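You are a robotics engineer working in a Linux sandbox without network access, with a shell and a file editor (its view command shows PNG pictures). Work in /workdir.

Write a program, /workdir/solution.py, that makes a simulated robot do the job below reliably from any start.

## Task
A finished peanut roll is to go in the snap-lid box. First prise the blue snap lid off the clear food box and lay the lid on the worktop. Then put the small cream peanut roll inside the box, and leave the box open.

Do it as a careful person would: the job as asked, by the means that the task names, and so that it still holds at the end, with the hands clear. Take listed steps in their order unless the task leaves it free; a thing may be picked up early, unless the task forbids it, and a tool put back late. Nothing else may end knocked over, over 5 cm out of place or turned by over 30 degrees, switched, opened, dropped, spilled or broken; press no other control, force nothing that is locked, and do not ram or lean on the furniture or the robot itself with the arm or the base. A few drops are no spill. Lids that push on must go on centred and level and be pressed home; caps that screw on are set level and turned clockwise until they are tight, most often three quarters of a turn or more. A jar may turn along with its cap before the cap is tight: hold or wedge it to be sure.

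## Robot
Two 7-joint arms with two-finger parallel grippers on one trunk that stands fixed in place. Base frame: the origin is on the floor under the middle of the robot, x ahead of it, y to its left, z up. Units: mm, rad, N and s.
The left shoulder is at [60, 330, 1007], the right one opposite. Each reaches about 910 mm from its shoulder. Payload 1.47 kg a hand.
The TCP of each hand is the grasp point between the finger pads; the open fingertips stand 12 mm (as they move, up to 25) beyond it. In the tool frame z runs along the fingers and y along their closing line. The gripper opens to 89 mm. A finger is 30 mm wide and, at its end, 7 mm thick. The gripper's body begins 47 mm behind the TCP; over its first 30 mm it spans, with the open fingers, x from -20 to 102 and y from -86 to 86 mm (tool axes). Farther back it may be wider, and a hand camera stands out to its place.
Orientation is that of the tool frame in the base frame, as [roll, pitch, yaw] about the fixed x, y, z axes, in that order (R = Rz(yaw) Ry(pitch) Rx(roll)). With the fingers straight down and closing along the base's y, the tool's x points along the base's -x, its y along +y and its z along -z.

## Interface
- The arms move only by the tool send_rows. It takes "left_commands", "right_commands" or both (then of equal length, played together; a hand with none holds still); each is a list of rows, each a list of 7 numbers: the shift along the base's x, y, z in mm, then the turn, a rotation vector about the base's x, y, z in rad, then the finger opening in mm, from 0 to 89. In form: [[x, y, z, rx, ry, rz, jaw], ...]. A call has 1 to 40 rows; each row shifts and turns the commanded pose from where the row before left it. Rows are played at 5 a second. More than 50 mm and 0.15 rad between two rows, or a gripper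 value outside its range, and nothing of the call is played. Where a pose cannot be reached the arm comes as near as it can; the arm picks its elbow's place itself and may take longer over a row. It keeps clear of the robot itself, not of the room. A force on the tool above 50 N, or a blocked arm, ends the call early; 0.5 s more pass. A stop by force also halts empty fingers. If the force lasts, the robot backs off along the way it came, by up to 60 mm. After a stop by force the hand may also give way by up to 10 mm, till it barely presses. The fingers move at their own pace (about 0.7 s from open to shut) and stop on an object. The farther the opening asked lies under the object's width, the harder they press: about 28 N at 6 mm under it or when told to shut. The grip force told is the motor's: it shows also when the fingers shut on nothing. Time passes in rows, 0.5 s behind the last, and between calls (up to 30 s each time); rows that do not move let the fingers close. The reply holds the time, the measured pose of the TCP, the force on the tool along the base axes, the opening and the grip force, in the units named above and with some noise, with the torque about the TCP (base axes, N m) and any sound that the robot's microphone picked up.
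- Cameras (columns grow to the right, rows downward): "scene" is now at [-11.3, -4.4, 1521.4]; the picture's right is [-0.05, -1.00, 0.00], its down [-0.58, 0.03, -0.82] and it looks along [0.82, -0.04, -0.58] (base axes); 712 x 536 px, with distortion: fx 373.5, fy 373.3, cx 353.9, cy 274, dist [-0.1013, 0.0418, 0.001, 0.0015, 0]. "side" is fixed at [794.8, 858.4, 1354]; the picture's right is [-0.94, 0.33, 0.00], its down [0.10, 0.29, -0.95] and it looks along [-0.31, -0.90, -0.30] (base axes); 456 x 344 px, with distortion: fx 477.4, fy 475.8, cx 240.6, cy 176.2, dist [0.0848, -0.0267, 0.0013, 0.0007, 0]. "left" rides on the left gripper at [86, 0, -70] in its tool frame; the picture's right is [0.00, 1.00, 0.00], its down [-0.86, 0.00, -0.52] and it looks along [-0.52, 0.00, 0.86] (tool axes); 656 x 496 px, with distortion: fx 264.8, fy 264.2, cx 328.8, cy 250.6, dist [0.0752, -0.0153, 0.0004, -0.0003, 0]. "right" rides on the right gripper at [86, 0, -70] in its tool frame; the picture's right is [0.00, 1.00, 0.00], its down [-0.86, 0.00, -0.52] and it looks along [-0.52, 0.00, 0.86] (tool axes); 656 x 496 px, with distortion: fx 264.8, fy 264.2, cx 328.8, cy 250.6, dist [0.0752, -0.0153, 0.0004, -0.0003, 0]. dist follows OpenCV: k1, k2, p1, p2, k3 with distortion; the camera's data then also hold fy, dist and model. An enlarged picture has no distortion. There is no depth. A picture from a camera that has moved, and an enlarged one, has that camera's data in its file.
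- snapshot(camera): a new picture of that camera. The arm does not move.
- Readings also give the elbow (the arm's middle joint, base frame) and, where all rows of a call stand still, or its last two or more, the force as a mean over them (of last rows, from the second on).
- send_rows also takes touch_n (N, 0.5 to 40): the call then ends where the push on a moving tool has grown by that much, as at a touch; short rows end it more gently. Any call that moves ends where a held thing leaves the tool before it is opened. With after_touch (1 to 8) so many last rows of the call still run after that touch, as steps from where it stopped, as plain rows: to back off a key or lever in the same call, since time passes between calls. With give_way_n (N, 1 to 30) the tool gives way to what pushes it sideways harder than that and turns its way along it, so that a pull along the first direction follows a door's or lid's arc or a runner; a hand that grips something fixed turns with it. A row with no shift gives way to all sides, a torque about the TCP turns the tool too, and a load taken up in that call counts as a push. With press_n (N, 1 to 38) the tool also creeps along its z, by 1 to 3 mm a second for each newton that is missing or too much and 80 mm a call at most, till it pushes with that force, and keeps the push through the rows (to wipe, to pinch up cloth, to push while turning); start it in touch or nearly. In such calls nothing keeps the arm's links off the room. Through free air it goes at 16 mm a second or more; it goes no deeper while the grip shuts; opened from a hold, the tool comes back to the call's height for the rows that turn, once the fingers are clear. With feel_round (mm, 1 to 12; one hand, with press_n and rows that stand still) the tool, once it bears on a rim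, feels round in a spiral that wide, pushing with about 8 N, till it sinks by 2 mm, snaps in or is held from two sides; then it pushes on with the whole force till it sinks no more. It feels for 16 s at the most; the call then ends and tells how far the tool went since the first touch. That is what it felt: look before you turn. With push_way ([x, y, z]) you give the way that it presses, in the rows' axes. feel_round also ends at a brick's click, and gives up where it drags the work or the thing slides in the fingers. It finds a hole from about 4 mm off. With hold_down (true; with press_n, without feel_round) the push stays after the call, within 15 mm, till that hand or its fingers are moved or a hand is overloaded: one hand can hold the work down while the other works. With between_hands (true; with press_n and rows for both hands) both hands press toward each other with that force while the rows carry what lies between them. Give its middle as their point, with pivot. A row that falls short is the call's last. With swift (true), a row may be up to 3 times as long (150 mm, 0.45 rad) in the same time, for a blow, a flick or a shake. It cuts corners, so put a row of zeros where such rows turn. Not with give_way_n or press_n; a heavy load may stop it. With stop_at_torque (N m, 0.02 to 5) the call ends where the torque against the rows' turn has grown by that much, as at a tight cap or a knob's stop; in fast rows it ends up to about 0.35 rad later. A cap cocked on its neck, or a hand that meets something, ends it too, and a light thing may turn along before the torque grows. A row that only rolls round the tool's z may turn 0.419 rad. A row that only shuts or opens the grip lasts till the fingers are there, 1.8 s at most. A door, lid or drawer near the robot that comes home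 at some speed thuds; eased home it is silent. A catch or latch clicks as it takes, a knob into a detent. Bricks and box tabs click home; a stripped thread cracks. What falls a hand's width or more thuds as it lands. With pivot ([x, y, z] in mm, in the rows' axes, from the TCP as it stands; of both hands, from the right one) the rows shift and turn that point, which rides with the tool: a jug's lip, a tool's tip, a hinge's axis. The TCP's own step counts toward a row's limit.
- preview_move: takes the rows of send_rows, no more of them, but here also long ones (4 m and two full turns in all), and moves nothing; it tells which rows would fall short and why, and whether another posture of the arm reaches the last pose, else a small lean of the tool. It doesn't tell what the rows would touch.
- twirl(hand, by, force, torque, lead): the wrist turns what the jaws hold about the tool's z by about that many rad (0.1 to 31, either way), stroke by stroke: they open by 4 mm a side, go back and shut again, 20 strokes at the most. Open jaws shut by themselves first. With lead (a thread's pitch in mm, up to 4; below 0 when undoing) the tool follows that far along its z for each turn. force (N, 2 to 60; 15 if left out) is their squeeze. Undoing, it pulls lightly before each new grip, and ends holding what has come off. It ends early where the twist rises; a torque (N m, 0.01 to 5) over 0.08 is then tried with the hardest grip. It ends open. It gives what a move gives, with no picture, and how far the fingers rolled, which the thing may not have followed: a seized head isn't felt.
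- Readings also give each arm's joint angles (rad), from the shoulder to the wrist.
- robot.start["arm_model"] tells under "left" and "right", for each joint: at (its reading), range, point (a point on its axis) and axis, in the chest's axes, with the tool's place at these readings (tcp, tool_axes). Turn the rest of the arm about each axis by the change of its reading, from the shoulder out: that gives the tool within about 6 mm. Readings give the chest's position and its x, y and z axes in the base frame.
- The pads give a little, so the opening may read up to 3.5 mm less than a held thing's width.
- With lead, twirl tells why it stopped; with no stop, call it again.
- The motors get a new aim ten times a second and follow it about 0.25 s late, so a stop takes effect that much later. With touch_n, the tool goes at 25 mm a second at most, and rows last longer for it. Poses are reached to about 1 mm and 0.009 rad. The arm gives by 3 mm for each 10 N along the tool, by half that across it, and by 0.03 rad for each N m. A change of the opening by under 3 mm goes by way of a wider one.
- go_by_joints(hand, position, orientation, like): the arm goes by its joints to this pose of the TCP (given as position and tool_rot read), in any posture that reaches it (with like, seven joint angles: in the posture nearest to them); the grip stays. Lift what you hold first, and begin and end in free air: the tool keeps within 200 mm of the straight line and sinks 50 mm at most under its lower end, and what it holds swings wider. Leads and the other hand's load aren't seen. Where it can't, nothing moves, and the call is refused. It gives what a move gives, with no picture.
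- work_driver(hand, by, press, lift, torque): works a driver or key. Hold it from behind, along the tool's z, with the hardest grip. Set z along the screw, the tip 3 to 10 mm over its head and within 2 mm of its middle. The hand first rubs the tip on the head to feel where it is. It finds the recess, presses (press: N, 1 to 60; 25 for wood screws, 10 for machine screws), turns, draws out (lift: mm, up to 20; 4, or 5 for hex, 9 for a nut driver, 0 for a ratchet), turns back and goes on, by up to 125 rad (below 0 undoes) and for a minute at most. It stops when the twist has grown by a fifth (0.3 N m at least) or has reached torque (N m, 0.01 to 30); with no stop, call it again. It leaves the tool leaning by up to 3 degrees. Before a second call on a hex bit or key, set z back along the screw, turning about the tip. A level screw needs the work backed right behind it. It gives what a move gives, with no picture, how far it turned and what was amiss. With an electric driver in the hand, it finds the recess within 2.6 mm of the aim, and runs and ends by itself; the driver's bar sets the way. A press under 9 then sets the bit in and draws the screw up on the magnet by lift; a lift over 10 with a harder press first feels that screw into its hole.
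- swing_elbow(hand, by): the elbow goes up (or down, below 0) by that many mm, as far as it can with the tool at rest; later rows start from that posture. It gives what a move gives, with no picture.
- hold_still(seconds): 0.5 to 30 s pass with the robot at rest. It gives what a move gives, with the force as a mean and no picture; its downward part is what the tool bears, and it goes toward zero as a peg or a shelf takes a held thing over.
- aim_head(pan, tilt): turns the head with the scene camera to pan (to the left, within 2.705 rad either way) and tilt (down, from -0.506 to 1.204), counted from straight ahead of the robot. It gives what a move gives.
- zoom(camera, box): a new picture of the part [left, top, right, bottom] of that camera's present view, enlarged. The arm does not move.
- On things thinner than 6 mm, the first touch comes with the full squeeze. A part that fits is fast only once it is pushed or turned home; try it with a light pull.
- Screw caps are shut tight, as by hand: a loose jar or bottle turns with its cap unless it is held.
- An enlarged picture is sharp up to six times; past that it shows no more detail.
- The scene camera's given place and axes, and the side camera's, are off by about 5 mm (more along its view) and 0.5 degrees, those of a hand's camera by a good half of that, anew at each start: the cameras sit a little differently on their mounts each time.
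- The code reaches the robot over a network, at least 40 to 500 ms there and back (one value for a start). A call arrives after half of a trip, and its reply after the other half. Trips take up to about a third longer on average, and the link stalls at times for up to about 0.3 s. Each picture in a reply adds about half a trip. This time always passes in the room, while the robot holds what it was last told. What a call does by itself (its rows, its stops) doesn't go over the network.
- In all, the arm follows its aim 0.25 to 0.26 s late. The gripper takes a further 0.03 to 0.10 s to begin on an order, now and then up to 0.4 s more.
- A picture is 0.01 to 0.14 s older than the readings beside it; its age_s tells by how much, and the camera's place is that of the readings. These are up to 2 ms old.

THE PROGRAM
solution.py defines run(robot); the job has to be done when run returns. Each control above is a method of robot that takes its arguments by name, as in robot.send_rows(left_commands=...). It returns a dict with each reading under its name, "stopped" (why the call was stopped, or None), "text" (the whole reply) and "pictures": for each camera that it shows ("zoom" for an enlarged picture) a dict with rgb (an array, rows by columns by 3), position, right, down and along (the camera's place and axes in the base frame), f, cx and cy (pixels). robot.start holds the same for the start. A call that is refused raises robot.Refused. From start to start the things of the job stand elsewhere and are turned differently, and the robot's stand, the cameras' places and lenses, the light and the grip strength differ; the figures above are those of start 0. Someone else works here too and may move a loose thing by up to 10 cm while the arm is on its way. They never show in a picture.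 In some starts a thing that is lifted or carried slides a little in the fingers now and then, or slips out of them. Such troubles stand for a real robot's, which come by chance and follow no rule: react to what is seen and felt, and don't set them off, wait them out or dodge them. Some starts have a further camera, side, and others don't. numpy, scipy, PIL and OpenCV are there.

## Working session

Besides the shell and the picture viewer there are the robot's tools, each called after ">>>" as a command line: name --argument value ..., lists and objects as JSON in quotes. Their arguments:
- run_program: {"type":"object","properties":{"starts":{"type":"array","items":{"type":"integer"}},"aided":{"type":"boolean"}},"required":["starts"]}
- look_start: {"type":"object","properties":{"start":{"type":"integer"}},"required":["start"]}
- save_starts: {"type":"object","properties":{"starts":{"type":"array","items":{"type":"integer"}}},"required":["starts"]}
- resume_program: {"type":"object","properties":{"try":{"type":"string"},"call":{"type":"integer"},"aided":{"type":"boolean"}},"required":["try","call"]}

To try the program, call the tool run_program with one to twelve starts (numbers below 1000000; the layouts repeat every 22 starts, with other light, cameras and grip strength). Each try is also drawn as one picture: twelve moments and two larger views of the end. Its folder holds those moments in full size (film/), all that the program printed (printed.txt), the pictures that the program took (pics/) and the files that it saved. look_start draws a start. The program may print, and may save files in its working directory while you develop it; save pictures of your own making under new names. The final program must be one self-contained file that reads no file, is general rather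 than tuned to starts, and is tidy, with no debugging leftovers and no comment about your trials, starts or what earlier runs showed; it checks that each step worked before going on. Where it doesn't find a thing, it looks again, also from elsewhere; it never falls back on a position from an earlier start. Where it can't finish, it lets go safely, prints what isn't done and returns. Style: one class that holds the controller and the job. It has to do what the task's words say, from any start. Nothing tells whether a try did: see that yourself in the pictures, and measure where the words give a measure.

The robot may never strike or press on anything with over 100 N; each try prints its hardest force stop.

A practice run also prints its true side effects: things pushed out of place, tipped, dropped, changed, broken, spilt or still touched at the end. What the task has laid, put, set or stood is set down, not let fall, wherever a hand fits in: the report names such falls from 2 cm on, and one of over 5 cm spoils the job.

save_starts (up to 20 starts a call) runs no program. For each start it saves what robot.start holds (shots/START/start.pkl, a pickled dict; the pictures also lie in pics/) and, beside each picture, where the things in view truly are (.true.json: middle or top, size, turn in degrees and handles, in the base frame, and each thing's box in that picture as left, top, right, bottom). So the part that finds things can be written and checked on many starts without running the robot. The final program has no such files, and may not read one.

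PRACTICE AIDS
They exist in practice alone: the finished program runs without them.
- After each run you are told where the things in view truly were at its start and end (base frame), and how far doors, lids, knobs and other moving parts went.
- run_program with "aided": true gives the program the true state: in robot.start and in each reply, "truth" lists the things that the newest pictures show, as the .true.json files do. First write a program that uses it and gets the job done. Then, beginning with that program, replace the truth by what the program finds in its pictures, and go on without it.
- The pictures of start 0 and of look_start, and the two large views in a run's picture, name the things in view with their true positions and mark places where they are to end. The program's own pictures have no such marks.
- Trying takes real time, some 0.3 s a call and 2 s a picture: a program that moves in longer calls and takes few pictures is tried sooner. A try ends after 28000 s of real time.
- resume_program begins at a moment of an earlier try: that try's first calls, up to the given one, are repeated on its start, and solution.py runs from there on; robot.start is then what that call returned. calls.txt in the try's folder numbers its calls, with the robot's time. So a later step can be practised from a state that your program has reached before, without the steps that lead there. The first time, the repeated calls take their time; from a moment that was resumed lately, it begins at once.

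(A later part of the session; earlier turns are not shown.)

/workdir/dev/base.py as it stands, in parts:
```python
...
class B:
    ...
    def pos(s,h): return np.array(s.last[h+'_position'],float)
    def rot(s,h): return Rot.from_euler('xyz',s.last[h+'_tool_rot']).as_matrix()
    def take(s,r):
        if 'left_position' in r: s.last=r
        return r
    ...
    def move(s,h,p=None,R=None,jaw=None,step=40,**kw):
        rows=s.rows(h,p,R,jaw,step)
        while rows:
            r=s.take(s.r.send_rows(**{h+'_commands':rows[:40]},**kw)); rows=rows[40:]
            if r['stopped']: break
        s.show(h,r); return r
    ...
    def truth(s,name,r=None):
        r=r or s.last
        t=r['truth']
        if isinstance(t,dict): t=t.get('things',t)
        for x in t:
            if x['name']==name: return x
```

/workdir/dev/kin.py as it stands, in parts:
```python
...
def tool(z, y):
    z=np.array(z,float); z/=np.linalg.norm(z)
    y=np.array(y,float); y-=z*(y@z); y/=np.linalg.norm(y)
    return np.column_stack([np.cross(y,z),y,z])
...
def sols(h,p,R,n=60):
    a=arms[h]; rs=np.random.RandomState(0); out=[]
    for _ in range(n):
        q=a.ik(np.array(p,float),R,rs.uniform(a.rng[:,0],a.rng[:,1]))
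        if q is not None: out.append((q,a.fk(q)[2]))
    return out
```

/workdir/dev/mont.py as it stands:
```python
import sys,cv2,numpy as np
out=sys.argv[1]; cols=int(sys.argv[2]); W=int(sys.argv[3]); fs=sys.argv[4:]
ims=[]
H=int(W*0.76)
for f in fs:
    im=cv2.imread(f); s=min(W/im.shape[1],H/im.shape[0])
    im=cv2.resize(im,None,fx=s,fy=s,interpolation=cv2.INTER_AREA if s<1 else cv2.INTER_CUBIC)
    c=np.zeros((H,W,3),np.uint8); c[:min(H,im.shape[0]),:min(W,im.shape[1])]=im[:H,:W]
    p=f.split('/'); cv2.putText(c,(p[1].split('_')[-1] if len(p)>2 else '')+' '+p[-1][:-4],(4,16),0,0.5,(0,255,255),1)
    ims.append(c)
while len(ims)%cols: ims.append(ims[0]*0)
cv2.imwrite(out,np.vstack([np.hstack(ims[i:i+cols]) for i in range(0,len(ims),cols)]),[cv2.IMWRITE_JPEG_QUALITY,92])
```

```bash
cd /workdir; cat > dev/t2.py <<'EOF'
import sys; sys.path.insert(0,'dev')
from kin import *
np.set_printoptions(precision=2,suppress=True,linewidth=200)
def show(h,p,R,n=14):
    print(h,p)
    S=sols(h,p,R,80); S=[s for s in S if s[1][3][2]>1050]; S.sort(key=lambda s:-s[1][3][2])
    for q,P in S[::max(1,len(S)//n)]: print('  ',q,'elbow',P[3].round(),'wrist',P[4].round())
a=math.radians(20)
R=tool([math.cos(a),0,-math.sin(a)],[0,-1,0]); print(R[:,0])
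show('right',[550,-177,895],R)
show('right',[477,-50,895],R)
show('left',[550,-177,895],R)
show('left',[477,-50,895],R)
EOF
python3 dev/t2.py
```

```text
[0.34 0.   0.94]
right [550, -177, 895]
   [-2.85 -0.04 -3.    2.55 -2.52  0.74  2.81] elbow [ 119. -305. 1298.] wrist [ 343. -202. 1047.]
   [-2.85 -0.04 -3.    2.55 -2.52  0.74  2.81] elbow [ 119. -305. 1298.] wrist [ 343. -202. 1047.]
   [-0.56  0.07  0.98  2.55 -2.52  0.77  2.76] elbow [ 125. -320. 1297.] wrist [ 342. -205. 1046.]
   [ 1.7   0.16 -1.27  2.53 -2.55  0.65  2.96] elbow [ 101. -262. 1294.] wrist [ 344. -191. 1050.]
   [-1.09  0.43  1.5   2.6  -2.53  0.97  2.46] elbow [ 164. -416. 1272.] wrist [ 338. -225. 1035.]
   [ 1.87  0.44 -1.43  2.48 -2.64  0.51 -3.  ] elbow [  70. -189. 1269.] wrist [ 344. -167. 1050.]
   [-2.68 -0.48 -3.    2.6   0.62 -1.2  -0.1 ] elbow [ 218. -243. 1244.] wrist [ 292. -169.  908.]
   [ 1.02  0.51 -0.45  2.63  0.56 -1.07  0.17] elbow [ 176. -186. 1240.] wrist [ 292. -190.  909.]
   [-2.98 -0.53 -2.69  2.58  0.63 -1.28 -0.24] elbow [ 242. -277. 1237.] wrist [ 293. -159.  910.]
   [-3.   -0.53 -2.66  2.57  0.63 -1.28 -0.26] elbow [ 244. -280. 1236.] wrist [ 293. -158.  910.]
   [-1.94 -0.56  2.5   2.65  0.52 -1.02  0.28] elbow [ 158. -164. 1233.] wrist [ 293. -198.  911.]
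   [-0.17  0.68  0.81  2.54  0.61 -1.4  -0.46] elbow [ 275. -329. 1213.] wrist [ 295. -143.  915.]
   [-0.23  0.72  0.87  2.54  0.61 -1.43 -0.51] elbow [ 282. -340. 1205.] wrist [ 295. -140.  917.]
   [ 1.62  0.88 -1.13  2.7   0.24 -0.88  0.81] elbow [  96.  -89. 1177.] wrist [ 300. -232.  930.]
   [-0.36  0.87  1.03  2.51  0.57 -1.52 -0.67] elbow [ 301. -373. 1176.] wrist [ 298. -130.  923.]
   [-1.19 -0.94  1.7   2.42 -3.    0.35 -2.22] elbow [  18.  -88. 1174.] wrist [ 334. -116. 1022.]
   [-1.19 -0.94  1.7   2.42 -3.    0.35 -2.22] elbow [  18.  -88. 1174.] wrist [ 334. -116. 1022.]
   [-1.5  -0.92  1.97  2.7   0.2  -0.87  0.87] elbow [  90.  -82. 1169.] wrist [ 301. -235.  933.]
   [-0.39  0.91  1.07  2.51  0.56 -1.54 -0.72] elbow [ 306. -383. 1166.] wrist [ 299. -127.  926.]
   [ 2.68 -1.05 -1.97  2.49  0.52 -1.61 -0.86] elbow [ 317. -405. 1136.] wrist [ 301. -120.  933.]
   [ 1.71  1.07 -1.28  2.71  0.05 -0.85  1.11] elbow [  73.  -62. 1135.] wrist [ 306. -245.  948.]
   [-1.43 -1.08  1.85  2.71  0.04 -0.85  1.12] elbow [  72.  -60. 1132.] wrist [ 307. -246.  949.]
   [-1.14 -1.21  1.73  2.42  3.    0.35 -1.7 ] elbow [  -8.  -57. 1103.] wrist [ 321. -102.  988.]
   [-1.14 -1.21  1.73  2.42  3.    0.35 -1.7 ] elbow [  -8.  -57. 1103.] wrist [ 321. -102.  988.]
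   [-1.14 -1.21  1.73  2.42  3.    0.35 -1.7 ] elbow [  -8.  -57. 1103.] wrist [ 321. -102.  988.]
   [ 1.96 -1.26 -1.63  2.68 -2.75  1.38  1.83] elbow [ 214. -570. 1093.] wrist [ 325. -251.  997.]
right [477, -50, 895]
   [-2.42 -0.08 -3.    2.52 -2.03  0.93  2.62] elbow [ 112. -274. 1295.] wrist [ 268.  -88. 1041.]
   [-2.53 -0.08 -2.89  2.52 -2.03  0.93  2.62] elbow [ 114. -276. 1295.] wrist [ 268.  -88. 1041.]
   [-2.66 -0.09 -2.75  2.52 -2.03  0.94  2.61] elbow [ 116. -279. 1295.] wrist [ 268.  -89. 1041.]
   [ 0.16  0.11  0.71  2.52 -2.04  0.97  2.6 ] elbow [ 124. -285. 1294.] wrist [ 267.  -89. 1041.]
   [ 1.47  0.1  -0.61  2.51 -2.01  0.87  2.65] elbow [  97. -261. 1294.] wrist [ 268.  -86. 1042.]
   [-1.05 -0.27  1.88  2.49 -1.98  0.7   2.73] elbow [  56. -223. 1285.] wrist [ 269.  -80. 1045.]
   [-1.93 -0.54  3.    2.43  1.15 -1.08 -0.14] elbow [ 136. -150. 1231.] wrist [219. -39. 909.]
   [ 1.28  0.55 -0.21  2.43  1.16 -1.05 -0.12] elbow [ 127. -146. 1231.] wrist [219. -41. 908.]
   [-2.2  -0.55 -3.    2.41  1.12 -1.2  -0.21] elbow [ 170. -167. 1230.] wrist [220. -34. 910.]
   [-2.2  -0.55 -3.    2.41  1.12 -1.2  -0.21] elbow [ 170. -167. 1230.] wrist [220. -34. 910.]
   [-2.72 -0.69 -2.47  2.37  1.02 -1.46 -0.4 ] elbow [ 245. -211. 1207.] wrist [221. -21. 913.]
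   [ 0.25  0.8   0.86  2.35  0.96 -1.58 -0.5 ] elbow [ 277. -233. 1186.] wrist [222. -14. 917.]
   [ 0.23  0.83  0.89  2.34  0.94 -1.61 -0.52] elbow [ 283. -237. 1180.] wrist [222. -12. 917.]
   [ 2.12  0.95 -1.06  2.55  1.01 -0.49  0.42] elbow [ -32.  -90. 1157.] wrist [221. -81. 914.]
   [-0.91 -1.11  1.92  2.63  0.61 -0.37  0.87] elbow [ -67.  -87. 1122.] wrist [ 228. -108.  933.]
   [-0.89 -1.15  1.87  2.65  0.44 -0.36  1.04] elbow [ -74.  -86. 1113.] wrist [ 232. -115.  943.]
   [-0.89 -1.15  1.86  2.66  0.42 -0.35  1.05] elbow [ -74.  -86. 1112.] wrist [ 232. -116.  944.]
   [-0.91 -1.19  1.68  2.24 -2.7  -0.06 -2.24] elbow [ -66.  -82. 1111.] wrist [ 261.   10. 1024.]
   [-0.91 -1.23  1.73  2.21 -3.   -0.07 -1.87] elbow [ -70.  -78. 1097.] wrist [ 253.   23. 1001.]
   [ 2.28  1.24 -1.4   2.68  0.   -0.34  1.44] elbow [ -84.  -85. 1094.] wrist [ 242. -125.  970.]
   [-0.86 -1.24  1.74  2.68 -0.01 -0.34  1.45] elbow [ -84.  -85. 1094.] wrist [ 242. -126.  971.]
   [-0.85 -1.27  1.69  2.67 -0.18 -0.34  1.6 ] elbow [ -86.  -84. 1087.] wrist [ 246. -126.  981.]
   [-0.91 -1.26  1.78  2.21  3.   -0.07 -1.54] elbow [ -74.  -76. 1085.] wrist [244.  26. 977.]
   [-0.91 -1.26  1.78  2.21  3.   -0.07 -1.54] elbow [ -74.  -76. 1085.] wrist [244.  26. 977.]
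   [ 2.29  1.31 -1.5   2.66 -0.35 -0.35  1.76] elbow [ -88.  -82. 1078.] wrist [ 250. -125.  993.]
   [-0.9  -1.29  1.82  2.23  2.8  -0.07 -1.29] elbow [ -78.  -76. 1076.] wrist [238.  23. 960.]
   [ 2.29  1.37 -1.55  2.64 -0.57 -0.37  1.97] elbow [ -89.  -79. 1065.] wrist [ 255. -120. 1007.]
left [550, -177, 895]
   [ 1.04  0.67 -0.03  1.65 -1.67  0.92  2.27] elbow [ 174.  137. 1204.] wrist [ 335. -119. 1025.]
   [-2.23 -0.68 -3.    1.66 -1.74  1.    2.26] elbow [ 190.  148. 1203.] wrist [ 334. -118. 1025.]
   [-2.23 -0.68 -3.    1.66 -1.74  1.    2.26] elbow [ 190.  148. 1203.] wrist [ 335. -118. 1025.]
   [-2.37 -0.7  -2.81  1.66 -1.81  1.08  2.24] elbow [ 210.  160. 1200.] wrist [ 334. -117. 1024.]
   [ 0.45  0.83  0.78  1.68 -2.03  1.31  2.17] elbow [ 262.  192. 1177.] wrist [ 333. -114. 1019.]
   [-2.71 -0.84 -2.34  1.68 -2.04  1.33  2.16] elbow [ 265.  194. 1174.] wrist [ 333. -114. 1019.]
   [ 0.41  0.86  0.83  1.68 -2.06  1.34  2.15] elbow [ 268.  196. 1172.] wrist [ 332. -113. 1019.]
   [ 1.63  0.86 -0.84  1.67 -1.21  0.51  2.2 ] elbow [  85.   83. 1171.] wrist [ 333. -116. 1022.]
   [ 0.25  1.05  1.11  1.71 -2.25  1.53  2.05] elbow [ 306.  219. 1133.] wrist [ 330. -110. 1013.]
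   [ 1.89  1.24 -1.25  1.77 -0.3   0.22  1.67] elbow [  18.   46. 1087.] wrist [ 320. -101.  986.]
   [ 1.91  1.28 -1.27  1.77 -0.16  0.21  1.57] elbow [  13.   44. 1076.] wrist [ 318. -101.  979.]
   [-1.22 -1.33  1.85  1.78  0.01  0.2   1.44] elbow [   8.   42. 1062.] wrist [ 315. -102.  970.]
   [ 1.14  1.22  0.06  0.9   1.64 -1.08 -1.13] elbow [ 179.   62. 1059.] wrist [ 307. -246.  949.]
   [-2.04 -1.22 -3.    0.9   1.57 -1.11 -1.13] elbow [ 185.   65. 1059.] wrist [ 307. -246.  949.]
   [-2.04 -1.22 -3.    0.9   1.57 -1.11 -1.13] elbow [ 185.   65. 1059.] wrist [ 307. -246.  949.]
   [-1.92 -1.22  3.    0.89  1.81 -1.   -1.15] elbow [ 166.   57. 1058.] wrist [ 307. -246.  950.]
   [-1.21 -1.35  1.84  1.78  0.08  0.2   1.39] elbow [   6.   41. 1057.] wrist [ 313. -102.  967.]
   [-2.11 -1.24 -2.83  0.89  1.42 -1.18 -1.14] elbow [ 196.   70. 1056.] wrist [ 307. -246.  949.]
   [-1.82 -1.25  2.76  0.86  2.06 -0.91 -1.22] elbow [ 152.   50. 1052.] wrist [ 309. -248.  955.]
   [ 1.93  1.37 -1.31  1.77  0.16  0.21  1.33] elbow [   4.   41. 1051.] wrist [ 312. -103.  963.]
left [477, -50, 895]
   [-2.25 -0.29 -3.    2.25 -1.84  1.01  2.5 ] elbow [ 138.  222. 1273.] wrist [ 266.   -5. 1037.]
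   [ 0.62  0.31  0.42  2.25 -1.87  1.08  2.48] elbow [ 157.  233. 1271.] wrist [ 266.   -3. 1036.]
   [-1.34 -0.42  2.29  2.23 -1.7   0.71  2.56] elbow [  64.  174. 1260.] wrist [ 267.   -8. 1039.]
   [-1.15 -0.56  2.05  2.23 -1.62  0.56  2.58] elbow [  30.  151. 1243.] wrist [ 267.  -10. 1040.]
   [-1.82 -0.72  3.    2.01  1.42 -1.03 -0.43] elbow [ 124.  107. 1194.] wrist [221. -82. 914.]
   [-2.07 -0.72 -3.    2.    1.33 -1.17 -0.47] elbow [ 164.  122. 1194.] wrist [222. -84. 916.]
   [ 0.55  0.92  0.77  1.95  1.07 -1.55 -0.65] elbow [ 260.  166. 1154.] wrist [224. -96. 923.]
   [ 0.48  0.98  0.86  1.94  1.02 -1.61 -0.7 ] elbow [ 274.  173. 1141.] wrist [225. -99. 925.]
   [ 2.27  1.24 -1.42  2.38 -0.34 -0.05  1.75] elbow [ -81.   83. 1096.] wrist [250.  25. 992.]
   [-1.07 -1.21  2.    1.87  2.53 -0.35 -1.07] elbow [ -34.   60. 1091.] wrist [ 233. -117.  945.]
   [ 2.28  1.27 -1.37  2.39  0.02 -0.06  1.45] elbow [ -85.   82. 1085.] wrist [242.  26. 971.]
   [-0.86 -1.28  1.79  2.39  0.14 -0.06  1.36] elbow [ -87.   81. 1081.] wrist [239.  24. 964.]
   [-1.05 -1.28  1.86  1.82  3.   -0.33 -1.53] elbow [ -39.   57. 1076.] wrist [ 244. -126.  977.]
   [-1.05 -1.28  1.86  1.82  3.   -0.33 -1.53] elbow [ -39.   57. 1076.] wrist [ 244. -126.  977.]
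   [-0.85 -1.33  1.85  2.35  0.63 -0.04  0.95] elbow [ -91.   79. 1063.] wrist [230.  12. 938.]
   [-1.02 -1.4   1.65  1.87 -2.55 -0.35 -2.25] elbow [ -47.   56. 1054.] wrist [ 261. -109. 1024.]
```

```bash
cd /workdir; cat >> dev/base.py <<'EOF'
    def joints(s,h,p,R,like):
        r=s.take(s.r.go_by_joints(hand=h,position=[float(v) for v in p],orientation=[float(v) for v in Rot.from_matrix(R).as_euler('xyz')],like=like))
        s.show(h,r); print('   q',r[h+'_joint angles']); return r
    def zoomat(s,cam,P,half,pic=None):
        c=(pic or s.r.start['pictures'][cam]); q=np.array([c['right'],c['down'],c['along']])@(np.array(P)-c['position'])
        u,v=c['cx']+c['f']*q[0]/q[2],c['cy']+c['f']*q[1]/q[2]; w=half*c['f']/q[2]
        r=s.r.zoom(camera=cam,box=[u-w,v-.75*w,u+w,v+.75*w])
        s.tr(r); return r
    def tr(s,r):
        print('   ',[(t['name'],t['centre'],t['yaw'],t['tilt'],t['foot_top_z']) for t in r.get('truth',[]) if t['name'] in('lid','food box')])
EOF
cat dev/base.py > solution.py; cat >> solution.py <<'EOF'
def run(robot):
    b=B(robot)
    c=np.array(b.truth('lid')['centre']); c[2]=0
    a=math.radians(17)
    R=tool([math.cos(a),0,-math.sin(a)],[0,-1,0])
    r=b.joints('right',c+[-170,0,1000],R,[0.8,0.5,-0.2,2.6,0.6,-1.1,0.1]); print(r['text'])
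    b.move('right',c+[-130,0,900],R,89)
    robot.snapshot(camera='right'); robot.snapshot(camera='scene')
    b.move('right',c+[-110,0,893],R,89)
    r=b.move('right',c+[-56,0,893],R,89,touch_n=2); print(r['text'])
    robot.snapshot(camera='right')
    b.zoomat('side',c+[-50,0,910],130)
    r=b.move('right',None,None,0); print(r['text'])
    b.take(robot.hold_still(seconds=0.5)); b.show('right')
    robot.snapshot(camera='right')
    b.zoomat('side',c+[-50,0,910],130)
    b.zoomat('scene',c+[-50,0,910],150)
EOF
```

```text
(no output)
```

>>> run_program --starts '[0]' --aided true

```text
start 0: the program ran to its end; ended at 17 s after 13 calls; force stops 0; side effects: food box is still touched; picture: runs/003_start0/film.png
truly, at the start (base frame, mm): food box middle [600.0, -177.0, 900.0], turned 0.0 degrees; frying cupboard worktop top [758.0, -280.0, 870.0], turned -90.0 degrees; dropped peanut roll middle [511.0, 70.0, 875.0], turned 111.0 degrees; lid middle [600.0, -177.0, 929.0], turned 0.0 degrees; kitchen scale tare button middle [512.0, 445.0, 929.0], slid to -0.0 (shut 0.0, open 2.0)
truly, at the end (base frame, mm): food box middle [602.0, -175.0, 900.0], turned -1.0 degrees; frying cupboard worktop top [758.0, -280.0, 870.0], turned -90.0 degrees; dropped peanut roll middle [511.0, 70.0, 875.0], turned 111.0 degrees; lid middle [602.0, -175.0, 929.0], turned -1.0 degrees; colander middle [850.0, -300.0, 932.0], turned 0.0 degrees; kitchen scale tare button middle [512.0, 445.0, 929.0], slid to -0.0 (shut 0.0, open 2.0); bag of flour middle [848.0, -240.0, 594.0], turned -84.0 degrees; left frying cupboard door middle [507.0, 19.0, 490.0], turned to 0.0 degrees (shut 0.0, open 108.0)
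truly, parts that move: kitchen scale tare button slides from 0 (shut) to 2 (open) mm: -0 at the start, -0 to -0 on the way, -0 at the end; left frying cupboard door turns from 0 (shut) to 108 (open) degrees: 0 at the start, 0 to 0 on the way, 0 at the end
 stop None [] []
right t 11.0 p [544.3, -174.4, 893.2] rot [3.133, -1.274, 0.005] F [0.6, 0.2, -0.2] T [-0.01, 0.02, 0.0] w 88.9 0.1 stop None [] []
time: 11.0
left_position: [378.8, 99.1, 1143.5]
left_tool_rot: [-3.142, 0.0, -3.142]
left_wrist_force: [0.0, -0.7, 0.0]
left_torque: [-0.04, 0.03, 0.0]
left_gripper_width: 88.6
left_finger_force: 0.1
left_joint angles: [0.826, -0.258, -0.164, 1.798, -0.042, 1.599, -2.475]
left_elbow: [50.3, 354.7, 1307.1]
right_position: [544.3, -174.4, 893.2]
right_tool_rot: [3.133, -1.274, 0.005]
right_wrist_force: [0.6, 0.2, -0.2]
right_torque: [-0.01, 0.02, 0.0]
right_gripper_width: 88.9
right_finger_force: 0.1
right_joint angles: [0.829, 0.536, -0.227, 2.615, 0.604, -1.206, 0.094]
right_elbow: [200.1, -196.7, 1232.3]
right joints allow a turn about the tool's z of: [3.84, -5.411]
chest position: [-0.2, -0.2, 1007.1]
chest axes: [[1.0, 0.0, 0.0], [0.0, 1.0, 0.0], [0.0, 0.0, 1.0]]
head pan, tilt: [-0.049, 0.614]
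    [('food box', [600.0, -177.0, 900.0], 0.0, 0, [870.0, 931.0]), ('lid', [600.0, -177.0, 929.0], 0.0, 0, [921.0, 938.0])]
right t 13.8 p [544.1, -174.5, 893.4] rot [3.134, -1.274, 0.003] F [-0.6, 0.7, -0.3] T [-0.03, -0.04, -0.01] w 78.1 27.8 stop None [] []
time: 13.8
left_position: [378.8, 99.1, 1143.5]
left_tool_rot: [-3.142, 0.0, -3.142]
left_wrist_force: [0.1, -0.5, -0.2]
left_mean force: [-0.09, -0.13, -0.27]
left_torque: [0.03, 0.0, -0.03]
left_gripper_width: 88.6
left_finger_force: 0.1
left_joint angles: [0.826, -0.258, -0.164, 1.798, -0.042, 1.599, -2.475]
left_elbow: [50.3, 354.7, 1307.1]
right_position: [544.1, -174.5, 893.4]
right_tool_rot: [3.134, -1.274, 0.003]
right_wrist_force: [-0.6, 0.7, -0.3]
right_mean force: [-0.07, -0.3, 0.03]
right_torque: [-0.03, -0.04, -0.01]
right_gripper_width: 78.1
right_finger_force: 27.8
right_joint angles: [0.829, 0.534, -0.227, 2.616, 0.604, -1.206, 0.096]
right_elbow: [196.6, -197.7, 1234.5]
right joints allow a turn about the tool's z of: [3.84, -5.411]
chest position: [-0.2, -0.2, 1007.1]
chest axes: [[1.0, 0.0, 0.0], [0.0, 1.0, 0.0], [0.0, 0.0, 1.0]]
head pan, tilt: [-0.049, 0.614]
right t 15.1 p [544.1, -174.5, 893.4] rot [3.134, -1.274, 0.003] F [0.6, 0.0, -0.8] T [-0.04, -0.03, 0.01] w 78.1 27.6 stop None [] []
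    [('food box', [602.0, -175.0, 900.0], -1.0, 0, [870.0, 931.0]), ('lid', [602.0, -175.0, 929.0], -1.0, 0, [921.0, 938.0])]
    [('food box', [602.0, -175.0, 900.0], -1.0, 0, [870.0, 931.0]), ('lid', [602.0, -175.0, 929.0], -1.0, 0, [921.0, 938.0])]
```

```bash
cd /workdir; head -40 runs/003_start0/printed.txt | cut -c1-250; cat runs/003_start0/calls.txt;  python3 dev/mont.py dev/m.jpg 3 640 $(ls runs/003_start0/pics/*.png | grep -v 000_ | tail -6)
```

```text
right t 4.2 p [429.8, -176.9, 1000.2] rot [3.133, -1.272, 0.009] F [1.0, -0.1, 0.2] T [0.02, 0.03, 0.01] w 88.9 0.0 stop None [] []
   q [1.065, -0.089, -0.063, 2.906, 1.114, -1.117, -0.309]
time: 4.2
left_position: [378.8, 99.1, 1143.5]
left_tool_rot: [-3.142, 0.0, -3.142]
left_wrist_force: [0.2, 0.1, -0.2]
left_torque: [0.0, 0.03, -0.01]
left_gripper_width: 88.6
left_finger_force: 0.0
left_joint angles: [0.826, -0.257, -0.164, 1.798, -0.042, 1.599, -2.475]
left_elbow: [50.3, 354.7, 1307.1]
right_position: [429.8, -176.9, 1000.2]
right_tool_rot: [3.133, -1.272, 0.009]
right_wrist_force: [1.0, -0.1, 0.2]
right_torque: [0.02, 0.03, 0.01]
right_gripper_width: 88.9
right_finger_force: 0.0
right_joint angles: [1.065, -0.089, -0.063, 2.906, 1.114, -1.117, -0.309]
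right_elbow: [75.6, -306.1, 1304.4]
chest position: [-0.2, -0.2, 1007.1]
chest axes: [[1.0, 0.0, 0.0], [0.0, 1.0, 0.0], [0.0, 0.0, 1.0]]
head pan, tilt: [-0.049, 0.614]
right t 5.9 p [471.2, -177.9, 898.7] rot [-3.121, -1.274, -0.024] F [0.2, -0.1, 0.2] T [0.01, 0.0, 0.02] w 88.9 0.0 stop None [] []
right t 7.9 p [489.7, -178.0, 893.9] rot [3.131, -1.274, 0.014] F [-0.9, -0.7, -0.1] T [0.01, 0.04, -0.01] w 88.9 0.0 stop None [] []
right t 11.0 p [544.3, -174.4, 893.2] rot [3.133, -1.274, 0.005] F [0.6, 0.2, -0.2] T [-0.01, 0.02, 0.0] w 88.9 0.1 stop None [] []
time: 11.0
left_position: [378.8, 99.1, 1143.5]
left_tool_rot: [-3.142, 0.0, -3.142]
left_wrist_force: [0.0, -0.7, 0.0]
left_torque: [-0.04, 0.03, 0.0]
left_gripper_width: 88.6
left_finger_force: 0.1
left_joint angles: [0.826, -0.258, -0.164, 1.798, -0.042, 1.599, -2.475]
left_elbow: [50.3, 354.7, 1307.1]
right_position: [544.3, -174.4, 893.2]
right_tool_rot: [3.133, -1.274, 0.005]
right_wrist_force: [0.6, 0.2, -0.2]
right_torque: [-0.01, 0.02, 0.0]
right_gripper_width: 88.9
right_finger_force: 0.1
1 4.2 s go_by_joints
2 5.9 s send_rows
3 6.2 s snapshot
4 6.7 s snapshot
5 7.9 s send_rows
6 11.0 s send_rows
7 11.3 s snapshot
8 11.9 s zoom
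9 13.8 s send_rows
10 15.1 s hold_still
11 15.4 s snapshot
12 16.0 s zoom
13 16.5 s zoom
```

View /workdir/dev/m.jpg

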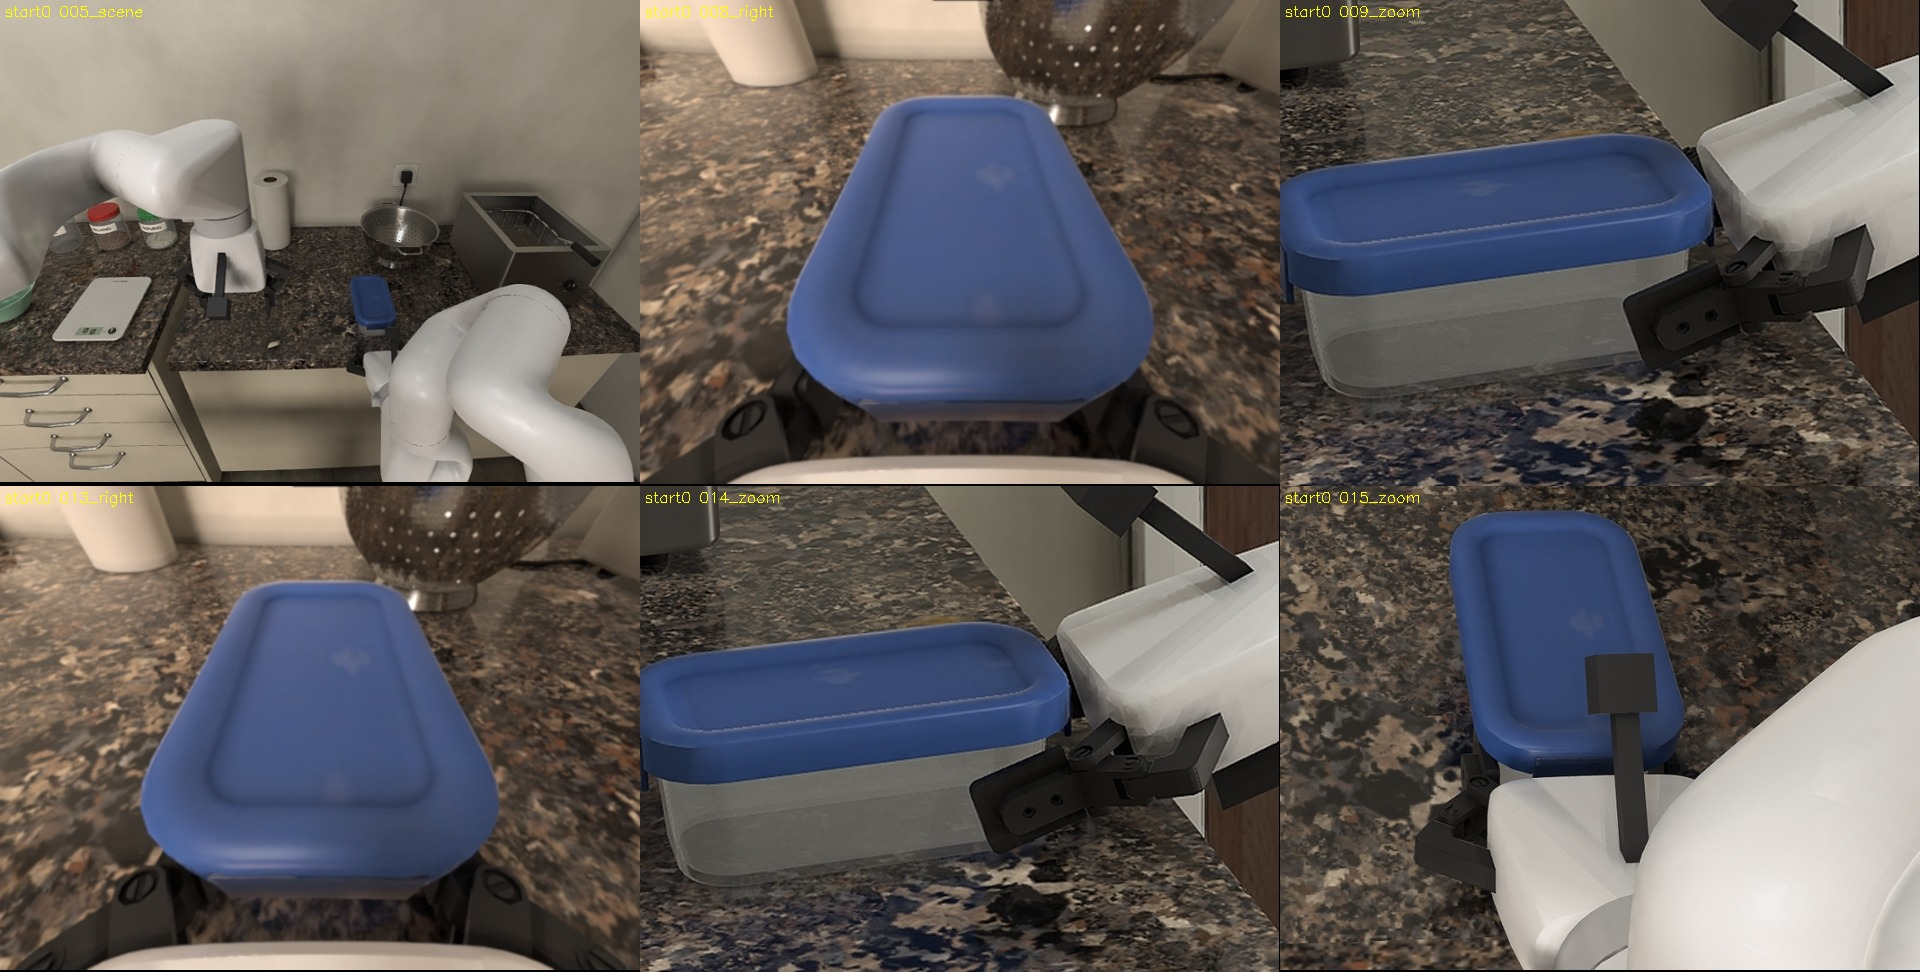

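```bash
cd /workdir; cat > dev/t3.py <<'EOF'
import sys; sys.path.insert(0,'dev')
from kin import *
np.set_printoptions(precision=2,suppress=True,linewidth=200)
def show(h,p,R,n=10):
    print(h,p)
    S=sols(h,p,R,80); S=[s for s in S if s[1][3][2]>1050]; S.sort(key=lambda s:-s[1][3][2])
    for q,P in S[::max(1,len(S)//n)]: print('  ',q,'elbow',P[3].round(),'wrist',P[4].round())
a=math.radians(20)
R=tool([0,-math.cos(a),-math.sin(a)],[-1,0,0]); print(R[:,0])
show('left',[585,-110,910],R)
show('left',[635,110,910],R)
EOF
python3 dev/t3.py
cat dev/base.py > solution.py; cat >> solution.py <<'EOF'
def run(robot):
    b=B(robot); b.jaw['right']=0
    c=np.array([602,-175,0.])
    a=math.radians(20)
    R=tool([0,-math.cos(a),-math.sin(a)],[-1,0,0]); 
    tip=R@[15,0,25]
    b.move('left',[500,60,1100],None,0)
    b.move('left',c+[-15,120,1020]-tip,R); print(b.last['left_joint angles'])
    b.move('left',c+[-15,70,914]-tip,R)
    b.move('left',c+[-15,70,914]-tip,R)
    robot.snapshot(camera='left')
    r=b.move('left',c+[-15,35,914]-tip,R,touch_n=3); print(b.pos('left')+tip-c, r['left_joint angles'])
    b.move('left',b.pos('left')+[0,1,0]); print(b.pos('left')+tip-c)
    robot.snapshot(camera='left'); robot.snapshot(camera='side');robot.snapshot(camera='scene')
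    for i in range(14):
        r=b.take(robot.send_rows(left_commands=[[0,0,2,0,0,0,0]])); b.show('left'); b.show('right'); print('  tip',(b.pos('left')+b.rot('left')@[15,0,25]-c).round(1),[l for l in r['text'].split('\n') if not l.startswith(('left','right','chest','head','time'))])
        if i%2: b.zoomat('side',c+[-20,0,910],130)
    robot.snapshot(camera='right')
EOF
```

```text
[ 0.   -0.34  0.94]
left [585, -110, 910]
   [-2.8  -0.62 -3.    1.7   1.55  0.95 -2.25] elbow [ 259.  252. 1214.] wrist [ 526.  106. 1039.]
   [-2.83 -0.63 -2.96  1.7   1.53  0.93 -2.25] elbow [ 261.  256. 1214.] wrist [ 526.  106. 1039.]
   [ 0.79  0.67 -0.44  1.7   1.78  1.2  -2.23] elbow [ 230.  191. 1208.] wrist [ 525.  106. 1038.]
   [-0.08  0.74  0.7   1.71  1.26  0.69 -2.2 ] elbow [ 289.  314. 1196.] wrist [ 524.  107. 1036.]
   [ 1.13  0.86 -0.93  1.72  2.03  1.47 -2.15] elbow [ 201.  129. 1175.] wrist [ 521.  108. 1033.]
   [-0.28  0.91  1.01  1.74  0.96  0.5  -2.08] elbow [ 310.  357. 1166.] wrist [ 519.  109. 1029.]
   [ 2.67 -1.25 -1.84  1.81  0.15  0.3  -1.56] elbow [ 335.  413. 1086.] wrist [509. 122. 994.]
   [-2.88 -1.19 -3.    0.91 -1.86 -1.08  1.16] elbow [ 339.  248. 1068.] wrist [655. 132. 966.]
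   [ 0.44  1.2  -0.27  0.92 -1.51 -1.24  1.13] elbow [ 329.  219. 1067.] wrist [654. 133. 964.]
   [ 0.56  1.25 -0.57  0.91 -1.26 -1.36  1.16] elbow [ 322.  199. 1057.] wrist [655. 132. 966.]
   [-0.5   1.37  1.35  1.81 -0.2   0.3  -1.31] elbow [ 338.  424. 1053.] wrist [511. 129. 976.]
left [635, 110, 910]
   [-0.06  0.62  0.09  1.7   1.27  1.29 -2.27] elbow [ 273.  339. 1215.] wrist [ 577.  325. 1040.]
   [ 0.11  0.62 -0.13  1.69  1.37  1.39 -2.29] elbow [ 273.  313. 1215.] wrist [ 578.  325. 1042.]
   [ 0.51  0.73 -0.67  1.69  1.62  1.64 -2.31] elbow [ 273.  247. 1197.] wrist [ 579.  324. 1042.]
   [-2.57 -0.77  2.38  1.69  1.67  1.69 -2.3 ] elbow [ 273.  235. 1191.] wrist [ 579.  325. 1042.]
   [-0.62  0.8   0.84  1.74  0.84  0.96 -2.11] elbow [ 273.  436. 1186.] wrist [ 570.  329. 1031.]
   [ 0.7   0.88 -0.96  1.69  1.8   1.82 -2.29] elbow [ 274.  205. 1172.] wrist [ 578.  325. 1041.]
   [ 2.3  -1.05 -1.98  1.77  0.43  0.79 -1.87] elbow [ 273.  494. 1134.] wrist [ 562.  334. 1016.]
   [-0.9   1.2   1.27  1.79  0.18  0.75 -1.72] elbow [ 272.  516. 1099.] wrist [ 560.  338. 1005.]
   [-0.94  1.36  1.37  1.79 -0.09  0.74 -1.54] elbow [ 271.  533. 1059.] wrist [559. 343. 992.]
```

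>>> resume_program --try "runs/003_start0" --call 10 --aided true

```text
start 0: the program crashed; ended at 32 s after 12 calls; force stops 0; side effects: food box is still touched; picture: runs/004_start0/film.png
truly, at the start (base frame, mm): food box middle [600.0, -177.0, 900.0], turned 0.0 degrees; frying cupboard worktop top [758.0, -280.0, 870.0], turned -90.0 degrees; dropped peanut roll middle [511.0, 70.0, 875.0], turned 111.0 degrees; lid middle [600.0, -177.0, 929.0], turned 0.0 degrees; kitchen scale tare button middle [512.0, 445.0, 929.0], slid to -0.0 (shut 0.0, open 2.0)
truly, at the end (base frame, mm): food box middle [602.0, -178.0, 900.0], turned -1.0 degrees; frying cupboard worktop top [758.0, -280.0, 870.0], turned -90.0 degrees; dropped peanut roll middle [511.0, 70.0, 875.0], turned 111.0 degrees; lid middle [602.0, -178.0, 929.0], turned -1.0 degrees; colander middle [850.0, -300.0, 932.0], turned 0.0 degrees; kitchen roll middle [958.0, 93.0, 985.0], turned 0.0 degrees; bag of flour middle [848.0, -240.0, 594.0], turned -84.0 degrees; left frying cupboard door middle [507.0, 19.0, 490.0], turned to 0.0 degrees (shut 0.0, open 108.0)
truly, parts that move: kitchen scale tare button slides from 0 (shut) to 2 (open) mm: -0 at the start, -0 to -0 on the way, -0 at the end; left frying cupboard door turns from 0 (shut) to 108 (open) degrees: 0 at the start, 0 to 0 on the way, 0 at the end
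left t 17.3 p [500.5, 59.0, 1101.3] rot [3.14, -0.002, 3.14] F [-0.4, 0.5, 0.0] T [0.01, 0.0, 0.01] w 0.0 22.5 stop None [] []
left t 21.1 p [586.4, -25.2, 1013.4] rot [3.136, -1.22, -1.569] F [-0.6, 0.1, 0.7] T [0.03, 0.0, -0.02] w 0.0 22.9 stop None [] []
[0.478, 0.375, -0.229, 1.799, 1.48, 1.213, -2.091]
left t 23.4 p [587.7, -78.4, 906.7] rot [3.14, -1.22, -1.565] F [0.0, 0.3, 1.0] T [0.0, 0.0, -0.01] w 0.0 23.1 stop None [] []
left t 24.4 p [587.0, -76.1, 909.4] rot [3.142, -1.22, -1.565] F [0.5, -0.3, 0.7] T [0.0, 0.0, -0.02] w 0.0 22.6 stop None [] []
left t 27.6 p [586.5, -109.9, 907.3] rot [3.14, -1.229, -1.573] F [-0.8, 1.1, 0.4] T [-0.03, 0.01, -0.02] w 0.0 22.1 stop stopped in row 1 (left hand): the force on the tool changed by as much as was asked; the commanded pose now lies on the row's line, as far along as the tool got [] []
[-15.5         36.47738233 912.84488573] [0.532, 0.635, -0.113, 1.689, 1.651, 1.068, -2.251]
left t 28.7 p [586.7, -108.8, 908.3] rot [3.142, -1.229, -1.573] F [0.0, 0.5, 0.3] T [0.0, -0.01, -0.02] w 0.0 22.8 stop None [] []
[-15.3         37.57738233 913.84488573]
left t 31.3 p [587.0, -108.7, 910.8] rot [3.141, -1.229, -1.574] F [0.8, -0.3, 0.5] T [0.02, -0.03, 0.0] w 0.0 23.0 stop None [] []
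right t 31.3 p [543.6, -176.6, 893.3] rot [3.134, -1.276, -0.003] F [0.6, 0.0, 0.2] T [0.0, -0.02, 0.0] w 77.8 28.6 stop None [] []
  tip [-15.1  37.7 916.6] []
left t 32.3 p [586.8, -107.5, 912.4] rot [3.141, -1.229, -1.574] F [-0.7, 0.0, 0.4] T [0.01, 0.02, 0.05] w 0.0 22.6 stop None [] []
right t 32.3 p [543.6, -176.7, 893.3] rot [3.134, -1.276, -0.003] F [1.0, 0.1, -0.4] T [-0.01, 0.02, -0.01] w 77.8 27.6 stop None [] []
  tip [-15.3  38.9 918.2] []
Traceback (most recent call last):
  File "solution.py", line 66, in run
    if i%2: b.zoomat('side',c+[-20,0,910],130)
            ~~~~~~~~^^^^^^^^^^^^^^^^^^^^^^^^^^
  File "solution.py", line 44, in zoomat
    c=(pic or s.r.start['pictures'][cam]); q=np.array([c['right'],c['down'],c['along']])@(np.array(P)-c['position'])
              ~~~~~~~~~~~~~~~~~~~~~^^^^^
KeyError: 'side'
```

```bash
cd /workdir; cat runs/004_start0/calls.txt; sed -i "s|c=(pic or s.r.start\['pictures'\]\[cam\])|c=(pic or s.pics.get(cam) or s.pics.setdefault(cam,s.r.snapshot(camera=cam)['pictures'][cam]))|; s|s.n=0|s.n=0; s.pics={}|" dev/base.py
cat dev/base.py > solution.py; cat >> solution.py <<'EOF'
def run(robot):
    b=B(robot); b.jaw['right']=0
    c=np.array([602,-178,0.])
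    b.zoomat('side',c+[-20,0,910],130)
    for i in range(14):
        r=b.take(robot.send_rows(left_commands=[[0,0,2,0,0,0,0]])); b.show('left'); print('  R',r['right_wrist_force'],r['right_torque'],'  tip',(b.pos('left')+b.rot('left')@[15,0,25]-c).round(1),[l for l in r['text'].split('\n') if not l.startswith(('left','right','chest','head','time'))])
        if i%2: b.zoomat('side',c+[-20,0,910],130)
    robot.snapshot(camera='right')
EOF
```

```text
1 4.2 s go_by_joints
2 5.9 s send_rows
3 6.0 s snapshot
4 6.5 s snapshot
5 7.7 s send_rows
6 10.9 s send_rows
7 11.2 s snapshot
8 11.7 s zoom
9 13.5 s send_rows
10 14.9 s hold_still
11 17.3 s send_rows
12 21.1 s send_rows
13 23.4 s send_rows
14 24.4 s send_rows
15 24.8 s snapshot
16 27.6 s send_rows
17 28.7 s send_rows
18 29.1 s snapshot
19 29.6 s snapshot
20 30.1 s snapshot
21 31.3 s send_rows
22 32.3 s send_rows
```

>>> resume_program --try "runs/004_start0" --call 22 --aided true

```text
start 0: the program ran to its end; ended at 54 s after 24 calls; force stops 0; side effects: food box was pushed out of place; food box is still touched; food box/cap is still touched; picture: runs/005_start0/film.png
truly, at the start (base frame, mm): food box middle [600.0, -177.0, 900.0], turned 0.0 degrees; frying cupboard worktop top [758.0, -280.0, 870.0], turned -90.0 degrees; dropped peanut roll middle [511.0, 70.0, 875.0], turned 111.0 degrees; lid middle [600.0, -177.0, 929.0], turned 0.0 degrees; kitchen scale tare button middle [512.0, 445.0, 929.0], slid to -0.0 (shut 0.0, open 2.0)
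truly, at the end (base frame, mm): food box middle [603.0, -179.0, 917.0], turned -1.0 degrees; frying cupboard worktop top [758.0, -280.0, 870.0], turned -90.0 degrees; dropped peanut roll middle [511.0, 70.0, 875.0], turned 111.0 degrees; lid middle [594.0, -182.0, 952.0], turned -1.0 degrees; colander middle [850.0, -300.0, 932.0], turned 0.0 degrees; kitchen roll middle [958.0, 93.0, 985.0], turned 0.0 degrees; bag of flour middle [848.0, -240.0, 594.0], turned -84.0 degrees
truly, parts that move: kitchen scale tare button slides from 0 (shut) to 2 (open) mm: -0 at the start, -0 to -0 on the way, -0 at the end; left frying cupboard door turns from 0 (shut) to 108 (open) degrees: 0 at the start, 0 to 0 on the way, 0 at the end
p [-15.3  42.4 926.6] []
left t 42.3 p [586.4, -107.0, 923.5] rot [-3.14, -1.217, -1.574] F [0.2, 0.7, -7.0] T [0.16, 0.0, 0.02] w 0.1 22.3 stop None [] []
  R [-0.9, 0.5, 5.9] [0.38, -0.17, -0.06]   tip [-15.7  42.4 928.9] []
    [('food box', [603.0, -178.0, 906.0], -1.0, 3, [871.0, 942.0]), ('lid', [601.0, -178.0, 939.0], -1.0, 3, [926.0, 951.0])]
left t 43.9 p [586.9, -107.7, 925.4] rot [-3.14, -1.214, -1.576] F [-1.3, 1.1, -8.2] T [0.2, -0.05, -0.06] w 0.1 21.8 stop None [] []
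  R [1.8, -1.1, 7.0] [0.39, -0.16, -0.08]   tip [-15.2  41.6 930.7] []
left t 45.1 p [586.6, -107.6, 927.7] rot [-3.138, -1.217, -1.58] F [-2.3, 1.1, -7.5] T [0.19, -0.06, -0.06] w 0.1 22.8 stop None [] []
  R [1.2, -0.9, 6.4] [0.42, -0.13, -0.15]   tip [-15.6  41.8 933.1] []
    [('food box', [604.0, -179.0, 913.0], -2.0, 10, [869.0, 957.0]), ('lid', [599.0, -179.0, 945.0], -2.0, 8, [922.0, 967.0])]
left t 46.6 p [586.9, -107.3, 930.0] rot [-3.138, -1.219, -1.58] F [-1.3, 2.1, -7.5] T [0.18, -0.04, -0.09] w 0.1 21.7 stop None [] []
  R [1.5, -1.3, 5.5] [0.35, -0.13, -0.14]   tip [-15.3  42.1 935.5] []
left t 47.7 p [586.3, -107.6, 932.5] rot [-3.14, -1.219, -1.578] F [-1.9, 2.0, -7.5] T [0.19, -0.04, -0.08] w 0.1 22.0 stop None [] []
  R [0.7, -1.9, 7.0] [0.41, -0.1, -0.16]   tip [-15.9  41.8 938. ] []
    [('food box', [604.0, -180.0, 918.0], -2.0, 15, [867.0, 969.0]), ('lid', [595.0, -180.0, 949.0], -2.0, 13, [919.0, 979.0])]
left t 49.3 p [588.5, -107.0, 940.1] rot [-3.124, -1.227, -1.59] F [0.2, 2.4, 0.6] T [0.0, -0.05, 0.01] w 0.1 22.3 stop None [] []
  R [0.8, -2.1, 7.6] [0.06, 0.05, -0.09]   tip [-13.6  42.4 945.8] []
left t 50.4 p [588.3, -107.1, 940.9] rot [-3.131, -1.227, -1.585] F [0.8, 2.0, -0.4] T [0.01, -0.01, 0.01] w 0.1 22.8 stop None [] []
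  R [1.2, -1.8, 8.0] [0.02, 0.04, -0.09]   tip [-13.8  42.3 946.6] []
    [('food box', [603.0, -180.0, 917.0], -2.0, 15, [867.0, 968.0]), ('lid', [595.0, -181.0, 952.0], -2.0, 17, [914.0, 989.0])]
left t 51.9 p [587.7, -106.9, 940.9] rot [-3.138, -1.225, -1.578] F [0.8, 0.9, 0.9] T [-0.05, -0.01, 0.06] w 0.1 22.8 stop None [] []
  R [0.1, -1.7, 6.6] [-0.11, 0.03, -0.05]   tip [-14.4  42.5 946.5] []
left t 53.0 p [586.3, -106.9, 940.8] rot [3.14, -1.224, -1.574] F [1.3, 2.6, -1.0] T [-0.02, -0.02, 0.03] w 0.1 22.7 stop None [] []
  R [0.1, -1.6, 7.3] [-0.04, 0.07, -0.04]   tip [-15.8  42.5 946.4] []
    [('food box', [603.0, -179.0, 917.0], -1.0, 14, [867.0, 967.0]), ('lid', [594.0, -182.0, 952.0], -1.0, 18, [914.0, 989.0])]
```

```bash
cd /workdir; head -22 runs/005_start0/printed.txt | cut -c1-250;  python3 dev/mont.py dev/m.jpg 3 640 $(ls runs/005_start0/pics/*.png | grep -v 000_ | tail -9)
```

```text
    [('food box', [602.0, -178.0, 900.0], -1.0, 0, [870.0, 931.0]), ('lid', [602.0, -178.0, 929.0], -1.0, 0, [921.0, 938.0])]
left t 36.1 p [586.4, -107.5, 914.2] rot [3.14, -1.22, -1.572] F [-0.4, 0.8, 0.0] T [-0.11, 0.04, 0.02] w 0.1 21.5 stop None ['heard: pop'] []
  R [0.3, -0.5, 0.7] [0.04, 0.16, -0.02]   tip [-15.7  41.9 919.7] ['heard: pop']
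left t 37.1 p [587.4, -107.5, 917.4] rot [3.14, -1.222, -1.572] F [-0.8, 0.0, -0.1] T [0.05, -0.01, 0.0] w 0.1 23.3 stop None [] []
  R [0.9, 0.1, 0.3] [0.0, 0.04, 0.01]   tip [-14.7  41.9 923. ] []
    [('food box', [602.0, -178.0, 900.0], -1.0, 0, [870.0, 931.0]), ('lid', [602.0, -178.0, 933.0], -1.0, 2, [920.0, 945.0])]
left t 38.7 p [586.8, -107.1, 918.5] rot [3.138, -1.22, -1.571] F [0.7, 0.0, 0.8] T [0.06, -0.02, -0.01] w 0.1 22.0 stop None [] []
  R [-0.5, -0.3, 0.9] [0.09, -0.07, 0.03]   tip [-15.3  42.3 924. ] []
left t 39.8 p [586.6, -106.8, 919.9] rot [3.141, -1.218, -1.573] F [0.7, -0.1, -1.5] T [0.07, -0.02, -0.02] w 0.1 21.4 stop None [] []
  R [-0.4, -1.1, 2.5] [0.21, -0.07, -0.08]   tip [-15.5  42.6 925.3] []
    [('food box', [602.0, -177.0, 902.0], -1.0, 1, [871.0, 933.0]), ('lid', [602.0, -178.0, 934.0], -1.0, 3, [922.0, 946.0])]
left t 41.3 p [586.8, -106.9, 921.2] rot [3.14, -1.216, -1.573] F [0.7, 0.4, -6.5] T [0.12, -0.05, 0.02] w 0.1 21.8 stop None [] []
  R [0.0, -0.3, 4.9] [0.27, -0.19, -0.01]   tip [-15.3  42.4 926.6] []
left t 42.3 p [586.4, -107.0, 923.5] rot [-3.14, -1.217, -1.574] F [0.2, 0.7, -7.0] T [0.16, 0.0, 0.02] w 0.1 22.3 stop None [] []
  R [-0.9, 0.5, 5.9] [0.38, -0.17, -0.06]   tip [-15.7  42.4 928.9] []
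    [('food box', [603.0, -178.0, 906.0], -1.0, 3, [871.0, 942.0]), ('lid', [601.0, -178.0, 939.0], -1.0, 3, [926.0, 951.0])]
left t 43.9 p [586.9, -107.7, 925.4] rot [-3.14, -1.214, -1.576] F [-1.3, 1.1, -8.2] T [0.2, -0.05, -0.06] w 0.1 21.8 stop None [] []
  R [1.8, -1.1, 7.0] [0.39, -0.16, -0.08]   tip [-15.2  41.6 930.7] []
left t 45.1 p [586.6, -107.6, 927.7] rot [-3.138, -1.217, -1.58] F [-2.3, 1.1, -7.5] T [0.19, -0.06, -0.06] w 0.1 22.8 stop None [] []
  R [1.2, -0.9, 6.4] [0.42, -0.13, -0.15]   tip [-15.6  41.8 933.1] []
    [('food box', [604.0, -179.0, 913.0], -2.0, 10, [869.0, 957.0]), ('lid', [599.0, -179.0, 945.0], -2.0, 8, [922.0, 967.0])]
left t 46.6 p [586.9, -107.3, 930.0] rot [-3.138, -1.219, -1.58] F [-1.3, 2.1, -7.5] T [0.18, -0.04, -0.09] w 0.1 21.7 stop None [] []
```

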